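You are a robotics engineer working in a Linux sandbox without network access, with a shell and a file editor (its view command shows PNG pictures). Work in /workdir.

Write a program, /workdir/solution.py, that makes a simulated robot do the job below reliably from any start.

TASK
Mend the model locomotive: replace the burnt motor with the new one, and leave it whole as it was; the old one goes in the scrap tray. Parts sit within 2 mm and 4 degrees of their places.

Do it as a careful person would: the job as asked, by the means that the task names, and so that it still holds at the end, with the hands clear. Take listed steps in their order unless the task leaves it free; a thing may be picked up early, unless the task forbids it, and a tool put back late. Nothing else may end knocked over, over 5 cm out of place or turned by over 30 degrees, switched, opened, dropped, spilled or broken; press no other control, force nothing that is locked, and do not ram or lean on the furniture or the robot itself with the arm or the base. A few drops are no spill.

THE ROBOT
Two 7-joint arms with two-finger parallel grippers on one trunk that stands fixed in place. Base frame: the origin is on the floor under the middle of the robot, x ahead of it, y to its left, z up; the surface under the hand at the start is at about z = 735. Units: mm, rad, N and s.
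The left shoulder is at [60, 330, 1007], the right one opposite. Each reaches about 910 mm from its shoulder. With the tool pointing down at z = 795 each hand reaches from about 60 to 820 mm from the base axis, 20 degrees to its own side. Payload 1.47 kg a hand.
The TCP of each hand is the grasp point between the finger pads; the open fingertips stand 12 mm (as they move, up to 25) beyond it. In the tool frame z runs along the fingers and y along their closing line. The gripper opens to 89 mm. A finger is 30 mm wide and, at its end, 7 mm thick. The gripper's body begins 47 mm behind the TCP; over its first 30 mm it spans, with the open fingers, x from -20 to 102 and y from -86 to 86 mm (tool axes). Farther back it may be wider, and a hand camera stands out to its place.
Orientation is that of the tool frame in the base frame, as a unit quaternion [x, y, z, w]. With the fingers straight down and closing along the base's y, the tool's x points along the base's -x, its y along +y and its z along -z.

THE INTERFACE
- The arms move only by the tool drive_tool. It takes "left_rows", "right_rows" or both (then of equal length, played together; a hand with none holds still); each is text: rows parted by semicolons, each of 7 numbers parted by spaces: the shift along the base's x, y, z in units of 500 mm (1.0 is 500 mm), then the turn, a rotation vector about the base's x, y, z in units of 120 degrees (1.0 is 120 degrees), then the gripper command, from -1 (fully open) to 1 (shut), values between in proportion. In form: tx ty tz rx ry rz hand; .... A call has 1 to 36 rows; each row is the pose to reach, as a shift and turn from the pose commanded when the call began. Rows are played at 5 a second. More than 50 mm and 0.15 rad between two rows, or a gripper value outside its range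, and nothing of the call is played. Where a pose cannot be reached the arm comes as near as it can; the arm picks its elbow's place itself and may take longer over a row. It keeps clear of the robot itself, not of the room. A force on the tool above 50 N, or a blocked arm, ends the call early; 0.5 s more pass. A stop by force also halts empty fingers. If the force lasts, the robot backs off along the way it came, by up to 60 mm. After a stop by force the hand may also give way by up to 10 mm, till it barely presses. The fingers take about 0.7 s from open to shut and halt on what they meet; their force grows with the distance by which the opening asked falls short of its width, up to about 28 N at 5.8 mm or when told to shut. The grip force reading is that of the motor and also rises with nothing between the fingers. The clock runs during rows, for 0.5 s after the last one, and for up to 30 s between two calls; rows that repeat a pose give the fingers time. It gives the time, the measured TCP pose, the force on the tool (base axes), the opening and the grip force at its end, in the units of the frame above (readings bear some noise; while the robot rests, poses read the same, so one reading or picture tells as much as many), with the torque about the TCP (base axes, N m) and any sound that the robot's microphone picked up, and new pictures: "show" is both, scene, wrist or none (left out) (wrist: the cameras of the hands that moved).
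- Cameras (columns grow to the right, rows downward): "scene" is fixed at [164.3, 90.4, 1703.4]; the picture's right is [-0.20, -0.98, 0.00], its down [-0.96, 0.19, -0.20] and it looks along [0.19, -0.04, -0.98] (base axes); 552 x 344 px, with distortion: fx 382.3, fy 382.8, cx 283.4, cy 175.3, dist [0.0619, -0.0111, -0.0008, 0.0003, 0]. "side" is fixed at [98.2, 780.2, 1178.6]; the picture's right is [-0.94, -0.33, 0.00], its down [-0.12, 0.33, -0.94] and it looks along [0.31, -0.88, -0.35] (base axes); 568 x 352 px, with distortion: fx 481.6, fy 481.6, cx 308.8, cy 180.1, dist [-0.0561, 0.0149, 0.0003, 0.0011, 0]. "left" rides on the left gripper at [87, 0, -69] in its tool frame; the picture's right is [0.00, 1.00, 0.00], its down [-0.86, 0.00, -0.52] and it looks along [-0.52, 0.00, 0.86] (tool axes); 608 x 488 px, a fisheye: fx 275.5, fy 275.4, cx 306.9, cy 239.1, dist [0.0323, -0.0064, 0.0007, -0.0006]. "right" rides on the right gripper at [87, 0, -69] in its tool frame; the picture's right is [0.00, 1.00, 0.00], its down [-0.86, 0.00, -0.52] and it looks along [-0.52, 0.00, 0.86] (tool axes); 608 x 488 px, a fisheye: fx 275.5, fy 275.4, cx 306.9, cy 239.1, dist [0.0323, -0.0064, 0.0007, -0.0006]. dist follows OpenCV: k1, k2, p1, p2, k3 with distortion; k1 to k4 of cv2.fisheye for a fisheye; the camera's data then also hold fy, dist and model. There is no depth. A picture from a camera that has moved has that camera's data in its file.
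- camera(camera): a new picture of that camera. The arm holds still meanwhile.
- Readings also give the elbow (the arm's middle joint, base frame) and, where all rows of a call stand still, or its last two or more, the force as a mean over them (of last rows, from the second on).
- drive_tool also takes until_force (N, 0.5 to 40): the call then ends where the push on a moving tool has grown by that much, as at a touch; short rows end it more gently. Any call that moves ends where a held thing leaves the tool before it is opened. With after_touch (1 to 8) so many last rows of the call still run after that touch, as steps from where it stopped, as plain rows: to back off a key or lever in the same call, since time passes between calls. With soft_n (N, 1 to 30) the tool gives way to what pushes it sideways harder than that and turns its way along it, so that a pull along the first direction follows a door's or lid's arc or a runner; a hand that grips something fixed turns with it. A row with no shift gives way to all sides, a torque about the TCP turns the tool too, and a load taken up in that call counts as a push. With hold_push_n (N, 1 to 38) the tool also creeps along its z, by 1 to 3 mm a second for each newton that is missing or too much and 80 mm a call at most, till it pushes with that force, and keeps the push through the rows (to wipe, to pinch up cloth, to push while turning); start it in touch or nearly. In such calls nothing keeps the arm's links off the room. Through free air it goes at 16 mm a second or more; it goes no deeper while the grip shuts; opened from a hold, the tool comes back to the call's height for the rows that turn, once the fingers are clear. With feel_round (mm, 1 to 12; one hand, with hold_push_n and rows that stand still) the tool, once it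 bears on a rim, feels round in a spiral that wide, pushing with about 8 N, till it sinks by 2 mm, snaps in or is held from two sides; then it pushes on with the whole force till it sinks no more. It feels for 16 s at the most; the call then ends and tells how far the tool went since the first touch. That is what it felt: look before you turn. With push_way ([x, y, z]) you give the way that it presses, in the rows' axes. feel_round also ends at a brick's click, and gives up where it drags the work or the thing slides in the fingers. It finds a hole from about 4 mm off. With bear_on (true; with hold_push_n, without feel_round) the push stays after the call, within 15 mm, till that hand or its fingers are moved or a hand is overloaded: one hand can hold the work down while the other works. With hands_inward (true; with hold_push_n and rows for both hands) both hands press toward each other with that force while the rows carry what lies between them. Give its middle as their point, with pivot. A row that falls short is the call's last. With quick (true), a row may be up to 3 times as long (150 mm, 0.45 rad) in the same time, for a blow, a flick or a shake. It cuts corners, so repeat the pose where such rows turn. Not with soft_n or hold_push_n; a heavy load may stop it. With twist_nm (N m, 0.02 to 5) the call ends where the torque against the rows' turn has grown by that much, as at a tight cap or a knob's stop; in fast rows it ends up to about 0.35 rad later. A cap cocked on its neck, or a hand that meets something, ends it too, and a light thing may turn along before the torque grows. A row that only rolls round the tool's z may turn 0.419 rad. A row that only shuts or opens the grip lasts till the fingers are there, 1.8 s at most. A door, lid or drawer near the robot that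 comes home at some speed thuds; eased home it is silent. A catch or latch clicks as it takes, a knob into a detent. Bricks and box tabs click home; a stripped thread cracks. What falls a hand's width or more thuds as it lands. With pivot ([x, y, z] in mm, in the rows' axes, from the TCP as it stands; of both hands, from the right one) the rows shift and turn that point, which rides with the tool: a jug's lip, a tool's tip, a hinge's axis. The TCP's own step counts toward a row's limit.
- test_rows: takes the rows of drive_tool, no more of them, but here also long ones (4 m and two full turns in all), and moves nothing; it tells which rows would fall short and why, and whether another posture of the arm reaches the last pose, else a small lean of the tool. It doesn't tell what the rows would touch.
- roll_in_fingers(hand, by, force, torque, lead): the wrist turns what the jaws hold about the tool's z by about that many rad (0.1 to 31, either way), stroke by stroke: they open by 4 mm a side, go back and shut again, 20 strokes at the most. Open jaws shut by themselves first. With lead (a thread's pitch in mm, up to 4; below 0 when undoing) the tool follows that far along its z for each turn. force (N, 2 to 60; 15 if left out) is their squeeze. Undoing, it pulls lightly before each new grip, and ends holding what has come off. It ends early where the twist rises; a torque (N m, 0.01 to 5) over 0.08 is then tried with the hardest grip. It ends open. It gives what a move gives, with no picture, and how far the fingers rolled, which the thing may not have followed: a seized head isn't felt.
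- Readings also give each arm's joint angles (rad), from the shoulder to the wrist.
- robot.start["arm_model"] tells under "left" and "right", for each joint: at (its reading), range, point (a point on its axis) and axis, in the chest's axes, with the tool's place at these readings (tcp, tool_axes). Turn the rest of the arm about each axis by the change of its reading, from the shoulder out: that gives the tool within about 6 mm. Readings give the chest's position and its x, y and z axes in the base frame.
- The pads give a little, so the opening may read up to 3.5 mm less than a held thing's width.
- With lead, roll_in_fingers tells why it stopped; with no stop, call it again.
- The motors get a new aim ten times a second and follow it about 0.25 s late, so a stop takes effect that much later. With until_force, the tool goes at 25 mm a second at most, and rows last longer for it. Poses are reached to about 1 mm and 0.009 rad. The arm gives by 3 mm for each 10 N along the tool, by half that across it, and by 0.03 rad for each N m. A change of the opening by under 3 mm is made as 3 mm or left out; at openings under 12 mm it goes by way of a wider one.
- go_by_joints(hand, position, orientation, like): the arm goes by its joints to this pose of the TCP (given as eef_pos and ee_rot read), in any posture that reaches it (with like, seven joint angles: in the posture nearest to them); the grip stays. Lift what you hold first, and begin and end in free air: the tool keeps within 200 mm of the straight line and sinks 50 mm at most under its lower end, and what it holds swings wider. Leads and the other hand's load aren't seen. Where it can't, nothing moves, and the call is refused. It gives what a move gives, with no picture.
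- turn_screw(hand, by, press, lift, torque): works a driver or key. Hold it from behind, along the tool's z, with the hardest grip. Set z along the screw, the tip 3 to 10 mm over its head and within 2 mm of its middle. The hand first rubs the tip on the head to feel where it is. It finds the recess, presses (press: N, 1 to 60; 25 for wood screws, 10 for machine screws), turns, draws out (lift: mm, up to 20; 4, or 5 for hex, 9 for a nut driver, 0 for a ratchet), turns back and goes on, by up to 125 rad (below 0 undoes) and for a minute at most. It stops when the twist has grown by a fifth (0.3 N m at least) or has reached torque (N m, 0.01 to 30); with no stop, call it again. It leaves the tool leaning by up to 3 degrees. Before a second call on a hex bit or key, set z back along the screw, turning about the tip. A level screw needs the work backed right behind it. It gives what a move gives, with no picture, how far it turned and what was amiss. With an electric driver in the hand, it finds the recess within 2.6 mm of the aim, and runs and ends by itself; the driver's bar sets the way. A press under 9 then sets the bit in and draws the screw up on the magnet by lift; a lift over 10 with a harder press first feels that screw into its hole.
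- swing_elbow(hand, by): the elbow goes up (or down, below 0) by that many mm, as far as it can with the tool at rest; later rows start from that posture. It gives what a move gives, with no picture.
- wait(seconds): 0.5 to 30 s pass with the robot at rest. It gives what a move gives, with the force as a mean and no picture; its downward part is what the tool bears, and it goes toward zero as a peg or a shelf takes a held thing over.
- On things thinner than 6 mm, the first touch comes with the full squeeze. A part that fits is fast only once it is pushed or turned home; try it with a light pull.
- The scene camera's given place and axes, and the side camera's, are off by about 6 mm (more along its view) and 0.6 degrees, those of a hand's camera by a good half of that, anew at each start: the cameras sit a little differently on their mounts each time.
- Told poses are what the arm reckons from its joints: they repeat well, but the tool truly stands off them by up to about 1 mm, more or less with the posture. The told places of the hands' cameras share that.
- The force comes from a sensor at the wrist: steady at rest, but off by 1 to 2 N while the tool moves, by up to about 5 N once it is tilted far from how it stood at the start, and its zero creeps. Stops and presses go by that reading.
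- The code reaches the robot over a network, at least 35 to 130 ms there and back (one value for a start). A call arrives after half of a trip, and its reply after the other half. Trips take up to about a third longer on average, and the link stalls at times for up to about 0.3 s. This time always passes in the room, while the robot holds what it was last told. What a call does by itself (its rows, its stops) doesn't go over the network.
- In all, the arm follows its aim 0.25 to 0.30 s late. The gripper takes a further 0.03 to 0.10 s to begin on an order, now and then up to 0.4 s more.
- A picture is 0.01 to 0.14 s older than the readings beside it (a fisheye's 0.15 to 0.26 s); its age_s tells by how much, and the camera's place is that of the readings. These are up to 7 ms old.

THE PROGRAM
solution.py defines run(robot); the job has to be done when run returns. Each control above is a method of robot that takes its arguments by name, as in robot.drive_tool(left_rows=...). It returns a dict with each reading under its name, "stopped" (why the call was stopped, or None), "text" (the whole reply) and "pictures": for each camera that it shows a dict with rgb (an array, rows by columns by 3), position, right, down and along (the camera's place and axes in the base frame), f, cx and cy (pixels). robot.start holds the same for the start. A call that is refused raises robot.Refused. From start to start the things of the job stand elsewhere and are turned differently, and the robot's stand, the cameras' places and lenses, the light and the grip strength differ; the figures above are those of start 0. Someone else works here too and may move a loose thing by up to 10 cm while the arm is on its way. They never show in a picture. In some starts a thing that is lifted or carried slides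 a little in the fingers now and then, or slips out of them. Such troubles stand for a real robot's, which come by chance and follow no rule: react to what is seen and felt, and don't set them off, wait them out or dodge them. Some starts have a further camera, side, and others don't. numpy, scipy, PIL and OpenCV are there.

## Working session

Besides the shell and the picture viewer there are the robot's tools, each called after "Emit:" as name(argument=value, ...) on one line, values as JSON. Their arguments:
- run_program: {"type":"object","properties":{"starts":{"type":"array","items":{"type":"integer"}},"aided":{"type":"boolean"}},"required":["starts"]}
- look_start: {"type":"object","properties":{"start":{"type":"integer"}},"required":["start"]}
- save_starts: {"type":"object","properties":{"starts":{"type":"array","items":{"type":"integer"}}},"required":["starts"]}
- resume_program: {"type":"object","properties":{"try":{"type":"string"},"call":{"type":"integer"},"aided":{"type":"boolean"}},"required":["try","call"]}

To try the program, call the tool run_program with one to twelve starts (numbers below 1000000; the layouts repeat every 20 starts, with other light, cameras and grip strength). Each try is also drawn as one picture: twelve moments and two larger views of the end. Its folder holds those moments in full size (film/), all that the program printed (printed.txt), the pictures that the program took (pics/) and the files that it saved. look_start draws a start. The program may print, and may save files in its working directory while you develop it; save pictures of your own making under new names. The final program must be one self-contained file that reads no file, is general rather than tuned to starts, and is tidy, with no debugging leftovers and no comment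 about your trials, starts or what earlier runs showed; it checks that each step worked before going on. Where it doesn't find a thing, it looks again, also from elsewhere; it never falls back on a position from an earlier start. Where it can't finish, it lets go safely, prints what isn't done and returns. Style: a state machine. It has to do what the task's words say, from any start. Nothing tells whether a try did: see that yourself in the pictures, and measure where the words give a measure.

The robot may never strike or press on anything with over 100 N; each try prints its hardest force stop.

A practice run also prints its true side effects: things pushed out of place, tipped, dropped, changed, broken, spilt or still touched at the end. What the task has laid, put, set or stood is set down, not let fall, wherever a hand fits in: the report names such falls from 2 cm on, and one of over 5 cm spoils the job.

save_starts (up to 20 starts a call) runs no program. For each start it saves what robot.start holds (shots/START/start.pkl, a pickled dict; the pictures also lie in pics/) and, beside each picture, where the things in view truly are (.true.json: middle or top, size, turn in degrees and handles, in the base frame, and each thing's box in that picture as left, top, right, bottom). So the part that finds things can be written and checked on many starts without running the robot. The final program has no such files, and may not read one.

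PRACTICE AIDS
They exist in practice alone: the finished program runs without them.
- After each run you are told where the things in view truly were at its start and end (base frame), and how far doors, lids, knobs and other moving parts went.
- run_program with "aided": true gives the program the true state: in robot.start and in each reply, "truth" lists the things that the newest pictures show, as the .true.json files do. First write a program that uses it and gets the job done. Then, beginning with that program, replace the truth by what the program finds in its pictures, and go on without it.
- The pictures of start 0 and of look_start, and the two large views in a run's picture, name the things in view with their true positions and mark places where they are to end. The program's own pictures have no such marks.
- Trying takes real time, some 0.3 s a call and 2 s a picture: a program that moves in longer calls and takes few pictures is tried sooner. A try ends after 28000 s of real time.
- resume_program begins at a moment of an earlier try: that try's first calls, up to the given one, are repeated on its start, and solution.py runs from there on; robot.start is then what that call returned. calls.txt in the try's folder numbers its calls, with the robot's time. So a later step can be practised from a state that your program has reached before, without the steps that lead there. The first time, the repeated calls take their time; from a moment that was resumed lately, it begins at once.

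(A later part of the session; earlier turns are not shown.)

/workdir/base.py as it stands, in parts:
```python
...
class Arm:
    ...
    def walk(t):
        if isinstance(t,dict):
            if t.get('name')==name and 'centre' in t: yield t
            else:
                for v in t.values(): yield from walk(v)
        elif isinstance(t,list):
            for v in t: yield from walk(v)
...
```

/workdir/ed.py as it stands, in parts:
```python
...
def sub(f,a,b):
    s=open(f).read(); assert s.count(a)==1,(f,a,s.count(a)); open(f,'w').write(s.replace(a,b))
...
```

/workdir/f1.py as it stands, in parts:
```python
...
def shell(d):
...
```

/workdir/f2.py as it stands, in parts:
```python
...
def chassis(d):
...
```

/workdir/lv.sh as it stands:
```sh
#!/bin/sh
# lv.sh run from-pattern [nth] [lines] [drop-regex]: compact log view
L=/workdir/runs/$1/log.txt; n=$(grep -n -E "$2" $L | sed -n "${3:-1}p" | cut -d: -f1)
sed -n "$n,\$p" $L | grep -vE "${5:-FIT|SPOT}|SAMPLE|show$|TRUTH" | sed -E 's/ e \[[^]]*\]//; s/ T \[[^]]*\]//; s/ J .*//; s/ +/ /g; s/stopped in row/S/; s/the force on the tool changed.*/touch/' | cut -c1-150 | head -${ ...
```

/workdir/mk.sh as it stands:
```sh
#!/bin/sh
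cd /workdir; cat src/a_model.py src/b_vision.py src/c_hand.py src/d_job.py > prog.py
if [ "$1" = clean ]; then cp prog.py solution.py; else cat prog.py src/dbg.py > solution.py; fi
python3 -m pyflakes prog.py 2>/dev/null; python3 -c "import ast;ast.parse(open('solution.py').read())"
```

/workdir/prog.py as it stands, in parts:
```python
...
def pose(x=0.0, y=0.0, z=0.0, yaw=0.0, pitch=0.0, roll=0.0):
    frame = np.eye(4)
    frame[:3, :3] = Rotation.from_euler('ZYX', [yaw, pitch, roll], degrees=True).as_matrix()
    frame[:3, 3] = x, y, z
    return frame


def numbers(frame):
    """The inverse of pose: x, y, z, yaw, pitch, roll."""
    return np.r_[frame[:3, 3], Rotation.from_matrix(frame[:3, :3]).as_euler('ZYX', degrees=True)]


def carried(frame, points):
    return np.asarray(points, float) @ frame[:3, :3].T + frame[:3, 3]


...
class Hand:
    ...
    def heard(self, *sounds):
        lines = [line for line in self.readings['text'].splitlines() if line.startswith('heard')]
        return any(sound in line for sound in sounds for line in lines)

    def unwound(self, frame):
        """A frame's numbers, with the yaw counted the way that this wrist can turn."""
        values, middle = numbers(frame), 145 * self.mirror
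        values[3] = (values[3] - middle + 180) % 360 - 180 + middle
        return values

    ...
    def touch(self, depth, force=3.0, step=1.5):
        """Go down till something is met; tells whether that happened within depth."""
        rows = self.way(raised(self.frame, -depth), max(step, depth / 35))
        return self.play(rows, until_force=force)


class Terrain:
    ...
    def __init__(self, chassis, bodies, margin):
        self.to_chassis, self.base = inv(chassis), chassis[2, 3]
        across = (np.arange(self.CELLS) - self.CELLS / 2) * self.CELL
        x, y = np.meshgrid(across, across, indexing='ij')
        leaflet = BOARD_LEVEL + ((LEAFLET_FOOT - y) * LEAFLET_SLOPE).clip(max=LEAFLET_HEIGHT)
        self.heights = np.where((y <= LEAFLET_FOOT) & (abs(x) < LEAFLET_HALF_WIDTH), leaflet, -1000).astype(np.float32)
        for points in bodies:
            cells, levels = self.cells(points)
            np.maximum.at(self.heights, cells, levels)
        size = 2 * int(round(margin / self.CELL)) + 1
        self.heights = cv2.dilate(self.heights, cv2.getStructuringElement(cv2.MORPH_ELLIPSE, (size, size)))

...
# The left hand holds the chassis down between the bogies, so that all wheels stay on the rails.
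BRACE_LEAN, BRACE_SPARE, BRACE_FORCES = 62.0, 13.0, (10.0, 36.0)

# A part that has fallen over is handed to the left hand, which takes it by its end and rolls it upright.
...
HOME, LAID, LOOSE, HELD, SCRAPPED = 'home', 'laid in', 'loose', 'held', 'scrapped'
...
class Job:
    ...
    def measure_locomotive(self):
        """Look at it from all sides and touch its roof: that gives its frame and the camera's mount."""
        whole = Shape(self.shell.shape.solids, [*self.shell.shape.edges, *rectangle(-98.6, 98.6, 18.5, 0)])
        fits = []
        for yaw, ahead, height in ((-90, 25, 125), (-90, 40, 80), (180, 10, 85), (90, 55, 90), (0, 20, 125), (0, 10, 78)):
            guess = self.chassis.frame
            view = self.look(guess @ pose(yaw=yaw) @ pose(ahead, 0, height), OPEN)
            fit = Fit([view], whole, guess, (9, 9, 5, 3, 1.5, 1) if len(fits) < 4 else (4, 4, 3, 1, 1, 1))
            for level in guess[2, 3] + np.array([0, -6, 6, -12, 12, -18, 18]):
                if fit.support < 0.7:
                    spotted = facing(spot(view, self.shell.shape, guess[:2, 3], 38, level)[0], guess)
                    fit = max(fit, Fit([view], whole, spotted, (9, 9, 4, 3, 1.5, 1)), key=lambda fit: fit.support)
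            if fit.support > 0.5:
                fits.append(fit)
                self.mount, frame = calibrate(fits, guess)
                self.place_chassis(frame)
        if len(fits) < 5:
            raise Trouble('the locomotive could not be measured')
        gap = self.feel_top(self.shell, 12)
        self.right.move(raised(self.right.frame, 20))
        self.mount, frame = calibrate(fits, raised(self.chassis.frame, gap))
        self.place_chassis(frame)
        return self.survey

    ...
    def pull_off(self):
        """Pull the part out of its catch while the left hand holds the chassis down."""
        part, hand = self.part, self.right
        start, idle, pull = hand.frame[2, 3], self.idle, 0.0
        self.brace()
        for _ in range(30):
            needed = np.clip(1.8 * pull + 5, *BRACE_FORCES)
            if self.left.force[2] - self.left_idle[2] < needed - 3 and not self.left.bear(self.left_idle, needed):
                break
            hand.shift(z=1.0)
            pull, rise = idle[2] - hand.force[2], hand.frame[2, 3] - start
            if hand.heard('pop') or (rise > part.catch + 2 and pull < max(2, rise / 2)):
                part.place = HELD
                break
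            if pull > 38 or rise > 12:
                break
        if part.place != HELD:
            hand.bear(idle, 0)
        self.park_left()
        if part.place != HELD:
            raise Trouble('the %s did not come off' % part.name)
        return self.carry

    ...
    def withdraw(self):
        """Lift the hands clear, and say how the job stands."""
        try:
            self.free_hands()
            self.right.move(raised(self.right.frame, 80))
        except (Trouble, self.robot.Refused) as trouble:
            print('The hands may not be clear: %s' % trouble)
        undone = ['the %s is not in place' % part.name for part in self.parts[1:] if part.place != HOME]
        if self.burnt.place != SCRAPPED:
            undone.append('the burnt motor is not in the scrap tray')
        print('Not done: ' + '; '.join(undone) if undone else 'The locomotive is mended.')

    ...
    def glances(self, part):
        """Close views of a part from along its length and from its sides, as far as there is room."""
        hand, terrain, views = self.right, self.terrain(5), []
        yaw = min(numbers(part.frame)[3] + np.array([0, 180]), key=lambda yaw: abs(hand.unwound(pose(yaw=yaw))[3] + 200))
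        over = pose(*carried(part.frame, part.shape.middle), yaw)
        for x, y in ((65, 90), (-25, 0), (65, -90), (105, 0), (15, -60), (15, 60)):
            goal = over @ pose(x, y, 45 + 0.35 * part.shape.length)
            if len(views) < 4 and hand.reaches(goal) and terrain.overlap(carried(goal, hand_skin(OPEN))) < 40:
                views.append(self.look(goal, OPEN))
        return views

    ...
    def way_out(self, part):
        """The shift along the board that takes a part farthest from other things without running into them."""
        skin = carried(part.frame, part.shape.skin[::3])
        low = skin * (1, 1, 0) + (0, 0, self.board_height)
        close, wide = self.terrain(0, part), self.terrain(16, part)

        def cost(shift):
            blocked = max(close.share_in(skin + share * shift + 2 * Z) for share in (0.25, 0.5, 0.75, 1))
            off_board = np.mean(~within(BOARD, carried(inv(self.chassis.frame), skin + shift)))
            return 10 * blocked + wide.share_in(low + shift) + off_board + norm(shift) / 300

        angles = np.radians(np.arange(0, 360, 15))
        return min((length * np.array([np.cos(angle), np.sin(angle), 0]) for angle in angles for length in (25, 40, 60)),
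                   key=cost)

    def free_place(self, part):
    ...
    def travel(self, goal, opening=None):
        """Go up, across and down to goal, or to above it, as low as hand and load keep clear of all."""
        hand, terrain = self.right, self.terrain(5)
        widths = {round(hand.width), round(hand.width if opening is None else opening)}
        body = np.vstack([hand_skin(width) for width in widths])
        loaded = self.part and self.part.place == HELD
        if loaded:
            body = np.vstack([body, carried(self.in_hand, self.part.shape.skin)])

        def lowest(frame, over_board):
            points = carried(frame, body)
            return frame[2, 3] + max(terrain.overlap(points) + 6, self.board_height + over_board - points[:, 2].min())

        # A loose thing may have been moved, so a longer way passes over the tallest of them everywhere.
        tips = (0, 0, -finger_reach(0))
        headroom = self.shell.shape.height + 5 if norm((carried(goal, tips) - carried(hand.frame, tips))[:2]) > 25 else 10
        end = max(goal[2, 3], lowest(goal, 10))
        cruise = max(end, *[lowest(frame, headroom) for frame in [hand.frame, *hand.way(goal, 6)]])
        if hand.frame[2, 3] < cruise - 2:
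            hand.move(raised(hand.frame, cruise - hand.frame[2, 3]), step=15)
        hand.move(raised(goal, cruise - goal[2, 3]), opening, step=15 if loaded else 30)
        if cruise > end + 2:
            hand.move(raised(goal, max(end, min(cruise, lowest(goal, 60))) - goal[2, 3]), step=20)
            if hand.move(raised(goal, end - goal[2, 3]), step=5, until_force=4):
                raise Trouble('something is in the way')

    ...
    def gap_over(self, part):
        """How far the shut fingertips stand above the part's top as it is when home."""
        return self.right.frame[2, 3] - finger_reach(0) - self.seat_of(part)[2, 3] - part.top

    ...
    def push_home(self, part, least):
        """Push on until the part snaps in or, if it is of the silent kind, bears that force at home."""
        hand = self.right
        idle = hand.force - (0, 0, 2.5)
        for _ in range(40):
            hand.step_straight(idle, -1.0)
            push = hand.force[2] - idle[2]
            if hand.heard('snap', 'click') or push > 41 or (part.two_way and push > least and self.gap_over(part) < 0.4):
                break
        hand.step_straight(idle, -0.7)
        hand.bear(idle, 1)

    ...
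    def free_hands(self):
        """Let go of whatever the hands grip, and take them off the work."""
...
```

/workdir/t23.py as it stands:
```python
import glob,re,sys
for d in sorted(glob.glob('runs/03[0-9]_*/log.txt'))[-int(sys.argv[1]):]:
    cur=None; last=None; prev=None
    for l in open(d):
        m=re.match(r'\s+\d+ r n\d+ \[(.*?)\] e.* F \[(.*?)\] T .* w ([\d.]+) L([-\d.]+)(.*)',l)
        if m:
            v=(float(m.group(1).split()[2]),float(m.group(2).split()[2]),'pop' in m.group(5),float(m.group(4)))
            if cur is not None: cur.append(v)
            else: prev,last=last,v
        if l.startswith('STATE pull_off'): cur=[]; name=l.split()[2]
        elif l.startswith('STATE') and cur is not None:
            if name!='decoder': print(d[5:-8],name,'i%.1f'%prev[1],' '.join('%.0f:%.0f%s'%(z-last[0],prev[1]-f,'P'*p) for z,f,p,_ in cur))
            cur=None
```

```bash
cd /workdir; ./lv.sh 039_start109 "STATE pull_off" 3 45; python3 t23.py 39 | head -60
```

```text
STATE pull_off burnt motor t=224.6
 136 l n8 [497.7 110.1 818.4 90.7 62. 0.2] F [ 0.7 1.6 -0.8] w 38.9 L-0.8 
 137 l n10 [498.5 29.1 799.7 90.7 62. 0.2] F [ 0.7 1.4 -0.9] w 38.9 L-0.9 until_force
 138 l n3 [498.6 29.2 799.7 90.7 62. 0.2] F [ 0.6 1.5 -1. ] w 25.6 L-1.0 
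 139 l n3 [498.6 29.2 799.7 90.7 62. 0.2] F [ 0.9 1.5 -0.8] w 25.6 L-0.8 
 140 l n3 [498.6 29.2 799.7 90.7 62. 0.2] F [ 0.8 1.5 -0.8] w 25.6 L-0.8 
 141 l n7 [499.3 29.4 793.5 90.7 62. 0.2] F [ 0.7 1.7 -0.2] w 25.6 L-0.2 S 7 (left hand): touch
 142 l n3 [499.3 29.4 793.4 90.8 62.2 0.2] F [-0.6 2.7 3.6] w 25.6 L3.6 
 143 l n3 [499.3 29.5 793.3 90.5 62.5 0. ] F [-1.2 3.1 9.6] w 25.6 L9.6 
 144 r n3 [ 499.7 -34.6 796.6 -269.3 0.2 0. ] F [ 1.7 0.8 -2.5] w 16.0 L9.5 
 145 r n3 [ 499.6 -35. 796.8 -269.4 0.2 0.1] F [ 1.3 0.2 -5.1] w 16.0 L9.9 
 146 l n3 [499.2 29.2 793.3 90.2 62.6 -0.2] F [-0.5 2.5 11. ] w 25.6 L11.0 
 147 r n3 [ 499.6 -35. 797.8 -269.4 0.3 0.2] F [ 0.9 0.5 -6.5] w 16.0 L11.9 
 148 l n3 [499.1 29.3 793.6 89.8 62.7 -0.7] F [ 0.2 2.2 14.3] w 26.0 L14.3 
 149 r n3 [ 499.4 -34.8 798.6 -269.2 0.3 0.2] F [ 1.5 1. -7.8] w 16.0 L15.1 
 150 l n3 [499. 29.4 793.7 89.6 62.9 -1. ] F [-1.3 3.2 18.5] w 26.0 L18.5 
 151 r n3 [ 499.5 -34.8 798.8 -269.2 0.3 0. ] F [ 1.6 0.4 -9.4] w 16.0 L18.8 
 152 r n3 [ 499.8 -34.6 800.7 -269.4 -0.2 -0. ] F [ 1.1 -0.1 -9.1] w 16.0 L20.0 
 153 r n3 [ 499.7 -34.7 801.7 -269.2 -0.2 -0. ] F [ 1.7 0.4 -10.2] w 16.0 L20.8 
 154 r n3 [ 499.5 -34.3 802.8 -269.2 -0.2 -0. ] F [ 1.7 0.6 -10.6] w 16.0 L21.4 
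 155 r n3 [ 499.3 -34.5 802.3 -269.4 0.3 0. ] F [ 2.2 0.9 -13.2] w 16.0 L20.5 
 156 l n3 [499. 29.6 794.4 89.4 63.1 -1.1] F [-1.7 3.4 23.8] w 26.0 L23.8 
 157 l n3 [498.8 29.6 793.1 89.5 63.6 -1. ] F [0.7 2.2 0.8] w 25.6 L0.8 S 3 (left hand): the force on the tool passed its limit at 50 N (the readings 
TROUBLE pull_off the left hand was stopped: S 3 (left hand): the force on the tool passed its limit at 50 N (the readings are from after the stop); th
STATE recover burnt motor t=256.3
 158 r n3 [ 499.2 -34.6 801.5 -269.4 0.2 0. ] F [-0.1 -0.1 -0.2] w 27.3 L0.2 
 159 l n2 [499.1 29.4 799.4 89.4 63.5 -1.1] F [ 0.8 1.2 -0.7] w 38.9 L-0.7 
 160 l n5 [496.9 110.6 823.6 90. 61.7 -0.7] F [ 0.7 1.6 -0.6] w 38.9 L-0.6 
 161 l n7 [496.1 300.5 943.6 91.2 62. 0.7] F [ 0.7 1.4 -0.9] w 44.7 L-0.9 
 162 r n3 [ 498.8 -34.6 836.8 -269.4 0.4 0.1] F [-0.1 -0.1 -0.2] w 27.3 L-0.7 
STATE survey burnt motor t=264.2
 163 r n11 [ 499.5 -35.1 998. -269.4 0.4 0.1] F [ 0. -0.3 -0.2] w 27.3 L-0.7 
 164 r n2 [ 480. -84.1 999. -269.2 0. -0.2] F [ 0.2 -0.3 -0.2] w 27.3 L-0.8 
STATE choose burnt motor t=269.6
STATE locate burnt motor t=269.6
 166 r n7 [ 498.9 -22.3 826.1 -269.4 -0.1 0.1] F [0.1 0. 0.1] w 88.8 L-0.8 
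STATE grip burnt motor t=276.5
 168 r n1 [ 499.3 -35. 815.2 -269.6 -0. 0.2] F [0.2 0.3 0.2] w 27.9 L-0.8 
 169 r n2 [ 500.2 -35.9 815.4 -269.6 -0. 0.2] F [ 0. 0.1 -0.1] w 27.9 L-0.8 
 170 r n6 [ 499.5 -34.6 795.8 -269.1 -0. 0.2] F [-0.1 0.1 0.2] w 27.9 L-0.8 until_force
 171 r n3 [ 499.7 -34.8 796.5 -269.1 0. 0. ] F [ 0.2 -0.1 1.5] w 16.0 L-0.8 
STATE pull_off burnt motor t=282.4
 172 l n8 [497.7 109.9 818.8 90.5 61.9 -0.3] F [ 0.8 1.9 -0.9] w 38.9 L-0.9 
 173 l n10 [499. 27.3 799. 90.5 61.9 -0.3] F [ 0.8 1.8 -0.6] w 38.9 L-0.6 until_force
 174 l n3 [499. 27.4 799. 90.5 61.9 -0.3] F [ 0.9 1.7 -0.7] w 26.0 L-0.7 
030_start40 shell i0.4 -0:4 -0:6 -0:8 0:10 0:12 0:14 10:0P 38:1 38:1 38:1 129:0 190:0 191:0 191:0 191:0 190:0 191:0 191:0 191:0 106:0 73:0 36:0 36:0 73:0 72:1 36:0 37:0 72:1 72:0 72:0 36:0 36:0 72:1 72:0 36:0 36:0 86:0
030_start40 burnt i0.1 -0:2 -0:5 -0:9 0:11 0:13 2:12 3:14 8:1 46:1 44:1 44:0 134:0 202:0 202:0 202:0 202:-0 202:0 202:0 202:0 202:0 84:0 42:0 43:0 84:0 84:0 42:0 43:0 84:0 85:0 84:0 43:-1 43:-1 84:0 84:0 44:-0 43:0 93:0
030_start43 shell i0.1 0:3 0:6 0:9 0:13 0:15 0:18 7:-1P 38:1 38:0 38:0 128:0 190:0 192:0 192:0 191:0 191:0 191:0 191:0 191:0 112:-0 73:0 31:0 32:0 72:0 72:0 32:0 32:0 72:0 72:0 72:0 31:0 31:0 73:0 73:0 31:0 32:0 81:0
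030_start43 burnt i0.3 -0:0 -0:3 0:4 1:4 4:5 6:1 30:1 30:0 30:0 120:0 202:0 202:-0 202:0 202:0 202:0 202:0 202:0 203:0 117:1 83:0 77:0 77:0 83:0 84:0 76:0 76:0 84:0 84:1 84:0 76:0 76:0 83:0 84:-0 76:0 76:0 126:0
030_start47 shell i0.0 0:3 0:4 0:9 0:11 0:14 0:15 0:16 9:-1P 38:1 38:1 38:0 128:1 190:0 191:-0 191:0 190:0 190:0 191:0 191:0 191:0 105:0 73:0 31:1 31:0 72:0 72:0 31:0 31:0 72:0 73:0 72:0 31:0 31:0 72:0 71:0 31:0 31:0 81:1
030_start50 shell i0.1 0:3 0:6 -0:9 4:3 5:4 5:6 5:6 5:8 5:8 6:10 7:10 7:10 7:11 16:0 38:1 38:0 38:0 129:-0 190:0 190:0 190:0 190:0 190:0 190:0 190:0 190:0 105:0 73:-0 30:0 31:0 71:0 72:-0 31:0 31:0 72:0 72:0 72:0 31:0 31:0 72:0 72:0 31:-0 31:0 81:0
030_start50 burnt i0.3 -0:3 -0:6 2:6 2:6 4:0 30:0 66:0
030_start53 shell i-0.1 0:2 0:6 0:9 0:11 0:14 0:15 0:17 8:0 37:1 39:1 39:0 129:-0 191:0 191:1 192:0 191:0 191:0 191:0 191:0 191:0 102:-0 72:0 31:-0 31:-0 72:0 72:0 31:0 31:0 72:0 71:0 72:0 32:0 32:0 71:0 72:-0 31:-0 31:0 81:1
030_start57 shell i0.2 -0:2 0:5 0:8 0:11 0:14 10:-1P 38:1 38:1 38:-0 129:0 190:0 191:0 191:0 191:0 191:0 191:0 191:0 191:0 105:0 73:0 32:0 32:0 72:0 72:0 32:0 31:0 72:0 72:0 73:0 31:0 31:0 73:0 72:0 31:0 31:0 81:0
030_start57 burnt i-0.1 -0:3 -0:6 0:10 0:12 1:12 2:12 3:12 8:1 30:1 30:1 30:0 119:0 203:-0 202:0 202:0 201:0 201:-0 203:0 203:0 203:0 123:0 84:-0 42:-0 42:-0 84:0 83:-0 83:0 43:0 43:-0 84:-0 83:0 42:-0 42:-0 93:0
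031_start60 shell i0.1 0:3 0:6 0:9 0:12 0:14 0:17 0:18 9:0P
031_start60 burnt i0.2 -0:3 -0:6 0:8 2:8 3:8 6:1
031_start61 shell i0.3 0:3 0:6 0:9 0:12 0:14 7:0P
031_start61 burnt i0.2 -0:3 0:5 1:7 2:7 4:1
032_start60 shell i0.2 0:0 0:3 -0:6 -0:9 0:12 0:14 0:16 0:18 10:-2P
032_start60 burnt i0.2 -0:0 -0:3 0:5 1:6 2:5 7:1
032_start62 shell i0.2 0:3 0:6 0:9 0:12 0:15 7:-2
032_start62 burnt i0.3 -0:2 -0:5 0:8 2:7 2:8 6:1
032_start63 shell i0.5 0:3 0:6 0:10 0:13 4:3 4:4 5:6 5:7 6:7 10:1
032_start63 burnt i0.7 -0:3 0:5 1:5 4:5 5:1
032_start64 shell i0.0 0:2 0:6 0:9 0:12 5:0P
032_start64 burnt i0.0 -0:-0 -0:3 -0:5 1:6 2:7 2:8 5:9 4:10 5:13 10:0
034_start101 shell i-0.6 -0:3 -0:6 -0:9 -0:13 -0:15 0:18 0:20 10:-3P
034_start101 burnt i-0.2 -0:2 -0:5 -0:7 -0:9 0:10 1:10 2:11 2:12 8:1
034_start102 shell i0.1 -0:3 -0:5 0:9 0:12 9:-3P
034_start102 burnt i0.6 -0:3 -0:6 0:8 2:8 2:8 6:1
034_start103 shell i0.6 -0:2 -0:6 -0:9 0:12 0:14 0:16 0:18 0:19 10:0P
034_start103 burnt i0.7 -0:3 -0:5 -0:8 0:10 1:11 1:11 2:12 2:16 9:1
036_start65 shell i0.0 0:3 0:6 0:10 0:12 0:14 9:-4P
036_start65 burnt i0.3 -0:0 -0:3 1:4 1:4 4:5 6:1
036_start66 shell i-0.1 0:0 0:3 0:6 0:9 0:11 9:-3P
036_start66 burnt i-0.2 -0:0 -0:3 0:5 1:7 2:7 3:10 7:1
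036_start67 shell i0.2 -0:2 -0:6 -0:9 -0:12 -0:14 -0:16 -0:17 9:-3P
036_start67 burnt i-0.2 -0:2 -0:5 -0:8 -0:10 0:12 1:12 4:-2 4:-0 4:1
037_start68 shell i-0.3 -0:2 -0:6 -0:8 0:11 8:-2P
037_start68 burnt i0.3 -0:3 1:4 2:3 4:4 5:1
037_start69 shell i0.1 -0:2 -0:5 0:9 0:12 -0:14 -0:15 8:-3P
037_start69 shell i0.3 0:0 1:2 2:1 4:0
037_start69 burnt i0.6 -0:3 -0:5 -0:8 0:11 2:11 2:12 8:1
037_start70 shell i0.6 0:2 0:5 0:8 0:10 0:14 7:-0P
037_start70 burnt i0.1 -0:2 -0:5 1:5 2:5 4:0
037_start71 shell i0.2 0:2 0:6 0:10 0:12 0:15 9:-3P
037_start71 shell i0.3 1:0 2:0 3:0
037_start71 burnt i0.2 -0:2 0:4 0:5 2:6 2:10 3:10 7:1
038_start72 shell i0.0 -0:-0 -0:2 -0:5 -0:6 -0:9 0:12 10:-5P
038_start72 burnt i0.5 -0:2 -0:5 0:8 2:8 2:8 4:-0
038_start73 shell i0.3 -0:0 -0:3 0:6 0:10 0:12 0:14 8:-2
038_start73 burnt i0.2 -0:2 0:4 2:4 3:7 4:1
038_start74 shell i-0.2 -0:2 -0:5 -0:8 -0:12 -0:14 -0:17 -0:19 9:-2P
038_start74 burnt i0.0 -0:3 0:4 2:4 3:6 5:0
038_start75 shell i0.1 -0:0 0:3 0:6 0:9 0:11 0:13 0:15 8:0
038_start75 burnt i-0.5 -0:2 -0:4 0:5 1:6 2:6 4:0
039_start104 shell i-0.1 0:-0 0:3 0:6 0:9 0:12 9:-3P
039_start104 burnt i-0.3 -0:3 0:5 1:5 4:5 5:1
039_start105 shell i0.4 0:3 0:6 0:9 3:3P
039_start105 burnt i-0.3 -0:3 -0:5 -0:9 1:8 3:8 4:6 8:0
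039_start105 burnt i-0.2 -0:2 0:4 1:7 1:7 2:9 3:9 8:0
039_start106 shell i-0.2 0:3 0:5 0:9 0:11 6:2
039_start106 burnt i-0.1 -0:1 -0:4 -0:6 -0:8 0:9 1:10 1:10 2:11 9:1
039_start107 shell i0.1 0:3 0:6 0:8 0:9 0:11 0:13 0:14 -0:16 10:0P
```

```bash
cd /workdir; sed -n '153,160p' runs/039_start109/calls.txt | cut -c1-260; cp solution.py old/solution_039_dbg.py
cat > solution.py <<'EOF'
import numpy as np
def run(robot):
    for cam in ('right', 'left', 'scene'):
        r = robot.camera(camera=cam)
        for t in r.get('truth', []):
            if any(k in t['name'] for k in ('chassis', 'burnt')): print(cam, t)
    try: robot.camera(camera='side')
    except Exception as e: print(e)
    r = robot.wait(seconds=0.5)
    print(r['text'])
EOF
```

```text
153 251.6 s drive_tool
154 252.8 s drive_tool
155 254.0 s drive_tool
156 255.2 s drive_tool
157 256.3 s drive_tool
158 258.5 s drive_tool
159 259.5 s drive_tool
160 261.1 s drive_tool
```

Emit:
resume_program(try="039_start109", call=156, aided=true)

```text
start 109: the program ran to its end; ended at 256 s after 5 calls; force stops 0; side effects: loco chassis is still touched; loco burnt is still touched; picture: runs/040_start109/film.png
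truly, at the start (base frame, mm): new motor middle [431.0, -14.0, 754.0], turned 41.0 degrees; locomotive shell middle [500.0, -35.0, 790.0], turned -90.0 degrees; scrap tray top [385.0, 130.0, 748.0], turned -90.0 degrees; scrap tray middle [385.0, 130.0, 756.0], turned -90.0 degrees; locomotive chassis middle [500.0, -35.0, 770.0], turned -90.0 degrees; locomotive leaflet middle [717.0, -35.0, 877.0], turned -90.0 degrees; cream project board middle [560.0, -35.0, 749.0], turned -90.0 degrees; blue lead middle [590.0, 371.0, 737.0]; yellow lead middle [675.0, 371.0, 737.0]
truly, at the end (base frame, mm): new motor middle [431.0, -14.0, 754.0], turned 41.0 degrees; bridge weight middle [424.0, -163.0, 755.0], turned -89.0 degrees; decoder board middle [579.0, -29.0, 753.0], turned -90.0 degrees; locomotive shell middle [571.0, -192.0, 765.0], turned -90.0 degrees; burnt motor middle [499.0, -35.0, 780.0], turned -89.0 degrees; scrap tray top [385.0, 130.0, 748.0], turned -90.0 degrees; locomotive chassis middle [500.0, -35.0, 773.0], turned -89.0 degrees; cream project board middle [560.0, -35.0, 749.0], turned -90.0 degrees; scrap tray middle [385.0, 130.0, 756.0], turned -90.0 degrees; locomotive leaflet middle [717.0, -35.0, 877.0], turned -90.0 degrees; blue lead middle [590.0, 371.0, 737.0]; yellow lead middle [675.0, 371.0, 737.0]
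right {'name': 'burnt motor', 'centre': [499.0, -35.0, 780.0], 'size': [54.0, 16.0, 20.0], 'yaw': -89.0, 'tilt': 0, 'foot_top_z': [770.0, 790.0]}
right {'name': 'locomotive chassis', 'centre': [500.0, -35.0, 773.0], 'size': [210.0, 37.0, 36.0], 'yaw': -90.0, 'tilt': 2, 'foot_top_z': [751.0, 795.0]}
left {'name': 'burnt motor', 'centre': [499.0, -35.0, 780.0], 'size': [54.0, 16.0, 20.0], 'yaw': -89.0, 'tilt': 0, 'foot_top_z': [770.0, 790.0]}
left {'name': 'locomotive chassis', 'centre': [500.0, -35.0, 773.0], 'size': [210.0, 37.0, 36.0], 'yaw': -89.0, 'tilt': 2, 'foot_top_z': [751.0, 795.0]}
scene {'name': 'burnt motor', 'centre': [499.0, -35.0, 780.0], 'size': [54.0, 16.0, 20.0], 'yaw': -89.0, 'tilt': 0, 'foot_top_z': [770.0, 790.0]}
scene {'name': 'locomotive chassis', 'centre': [500.0, -35.0, 773.0], 'size': [210.0, 37.0, 36.0], 'yaw': -89.0, 'tilt': 2, 'foot_top_z': [751.0, 795.0]}
clock: 256.4
left_eef_pos: [499.1, 29.6, 794.3]
left_ee_rot: [0.603, -0.602, 0.374, 0.366]
left_wrist_force: [-1.7, 3.5, 24.1]
left_mean force: [-1.71, 3.47, 23.96]
left_ft_torque: [-0.54, 0.25, -0.21]
left_gripper_width: 26.0
left_finger_force: 0.1
left_joint angles: [0.077, 0.527, 0.211, 2.159, 1.536, 0.941, -2.623]
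left_elbow: [249.9, 304.0, 1234.0]
right_eef_pos: [499.5, -34.8, 802.2]
right_ee_rot: [0.711, -0.703, 0.002, 0.003]
right_wrist_force: [1.3, -0.2, -14.4]
right_mean force: [1.39, -0.23, -14.46]
right_ft_torque: [-0.1, -0.04, 0.0]
right_gripper_width: 16.0
right_finger_force: 27.9
right_joint angles: [0.749, 0.429, -0.164, 1.986, 0.094, 0.738, 2.087]
right_elbow: [190.0, -221.0, 1252.0]
chest position: [-0.3, -0.1, 1007.1]
chest axes: [[1.0, 0.0, 0.0002], [0.0, 1.0, 0.0], [-0.0002, 0.0, 1.0]]
```

```bash
cd /workdir; cat ed.py
python3 - <<'EOF'
from ed import *
sub(D, "needed = np.clip(1.8 * pull + 5, *BRACE_FORCES)", "needed = np.clip(BRACE_LEVERAGE * (pull + 1), *BRACE_FORCES)")
sub(D, """BRACE_LEAN, BRACE_SPARE, BRACE_FORCES = 62.0, 13.0, (10.0, 36.0)
""", """# It bears off the middle, and so has to push several times as hard as the right hand pulls.
BRACE_LEAN, BRACE_SPARE, BRACE_LEVERAGE, BRACE_FORCES = 62.0, 13.0, 3.0, (10.0, 36.0)
""")
sub(D, """        for yaw, ahead, height in ((-90, 25, 125), (-90, 40, 80), (180, 10, 85), (90, 55, 90), (0, 20, 125), (0, 10, 78)):
""", """        stations = ((-90, 25, 125), (-90, 40, 80), (180, 10, 85), (90, 55, 90), (0, 20, 125), (0, 10, 78))
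        for yaw, ahead, height in stations:
""")
sub(D, """        yaw = min(numbers(part.frame)[3] + np.array([0, 180]), key=lambda yaw: abs(hand.unwound(pose(yaw=yaw))[3] + 200))
""", """        yaws = numbers(part.frame)[3] + np.array([0, 180])
        yaw = min(yaws, key=lambda yaw: abs(hand.unwound(pose(yaw=yaw))[3] + 200))
""")
sub(D, """        angles = np.radians(np.arange(0, 360, 15))
        return min((length * np.array([np.cos(angle), np.sin(angle), 0]) for angle in angles for length in (25, 40, 60)),
                   key=cost)
""", """        return min((length * pose(yaw=yaw)[:3, 0] for yaw in range(0, 360, 15) for length in (25, 40, 60)), key=cost)
""")
sub(D, """        headroom = self.shell.shape.height + 5 if norm((carried(goal, tips) - carried(hand.frame, tips))[:2]) > 25 else 10
""", """        distance = norm((carried(goal, tips) - carried(hand.frame, tips))[:2])
        headroom = self.shell.shape.height + 5 if distance > 25 else 10
""")
sub(D, """            if hand.heard('snap', 'click') or push > 41 or (part.two_way and push > least and self.gap_over(part) < 0.4):
                break
""", """            borne_at_home = part.two_way and push > least and self.gap_over(part) < 0.4
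            if hand.heard('snap', 'click') or borne_at_home or push > 41:
                break
""")
sub(D, """        \"\"\"Lift the hands clear, and say how the job stands.\"\"\"
        try:
            self.free_hands()
""", """        \"\"\"Set down what is still held, lift the hands clear, and say how the job stands.\"\"\"
        try:
            if self.right.holds and self.part and self.part.place == HELD:
                self.right.touch(250)
            self.free_hands()
""")
s = open(D).read().replace("\n\n\n\ndef run(robot)", "\n\n\ndef run(robot)")
open(D, 'w').write(s)
EOF
./mk.sh; awk 'length>120 {print FILENAME": "FNR": "length}' prog.py; tail -12 prog.py; python3 -m pyflakes prog.py; python3 -m pycodestyle --max-line-length=120 prog.py 2>&1 | head
python3 - <<'EOF'
import re,ast
s=open('/workdir/prog.py').read()
names=set()
for n in ast.walk(ast.parse(s)):
    if isinstance(n,(ast.FunctionDef,ast.ClassDef)): names.add(n.name)
    if isinstance(n,ast.Name) and isinstance(n.ctx,ast.Store): names.add(n.id)
    if isinstance(n,ast.Attribute) and isinstance(n.ctx,ast.Store): names.add(n.attr)
    if isinstance(n,ast.arg): names.add(n.arg)
    if isinstance(n,ast.alias): names.add(n.asname or n.name)
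print([n for n in names if len(re.findall(r'\b%s\b'%re.escape(n),s))<2])
EOF
```

```text
import re
A,B,C,D,G='src/a_model.py','src/b_vision.py','src/c_hand.py','src/d_job.py','src/dbg.py'
def sub(f,a,b):
    s=open(f).read(); assert s.count(a)==1,(f,a,s.count(a)); open(f,'w').write(s.replace(a,b))
def method(f,name,new):
    s=open(f).read(); m=re.search(r'    def %s\(self.*?(?=\n    (def |@|# -{5})|\n\n\n(def|class|@)|\Z)'%name,s,re.S); assert m,name
    open(f,'w').write(s[:m.start()]+(new.strip('\n')+'\n' if new else '')+s[m.end()+(0 if new else 1):])
def function(f,name,new):
    s=open(f).read(); m=re.search(r'^def %s\(.*?(?=\n\n\n|\Z)'%name,s,re.S|re.M); assert m,name
    open(f,'w').write(s[:m.start()]+new.strip('\n')+s[m.end():])
        """Let go of whatever the hands grip, and take them off the work."""
        hand = self.right
        if hand.holds:
            hand.set_fingers(hand.width + 11)
        if self.chassis.frame is not None:
            self.park_left()
        if hand.frame[2, 3] < TABLE_HEIGHT + 160:
            hand.move(raised(hand.frame, 35), step=12)


def run(robot):
    Job(robot).run()
python3.13: No module named pycodestyle
['base']
python3.13: No module named pyflakes
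```

```bash
cd /workdir; python3 - <<'EOF'
from ed import *
sub(C, "self.to_chassis, self.base = inv(chassis), chassis[2, 3]", "self.to_chassis = inv(chassis)")
EOF
./mk.sh; mkdir -p old/src_041; cp src/*.py old/src_041/
```

```text
(no output)
```

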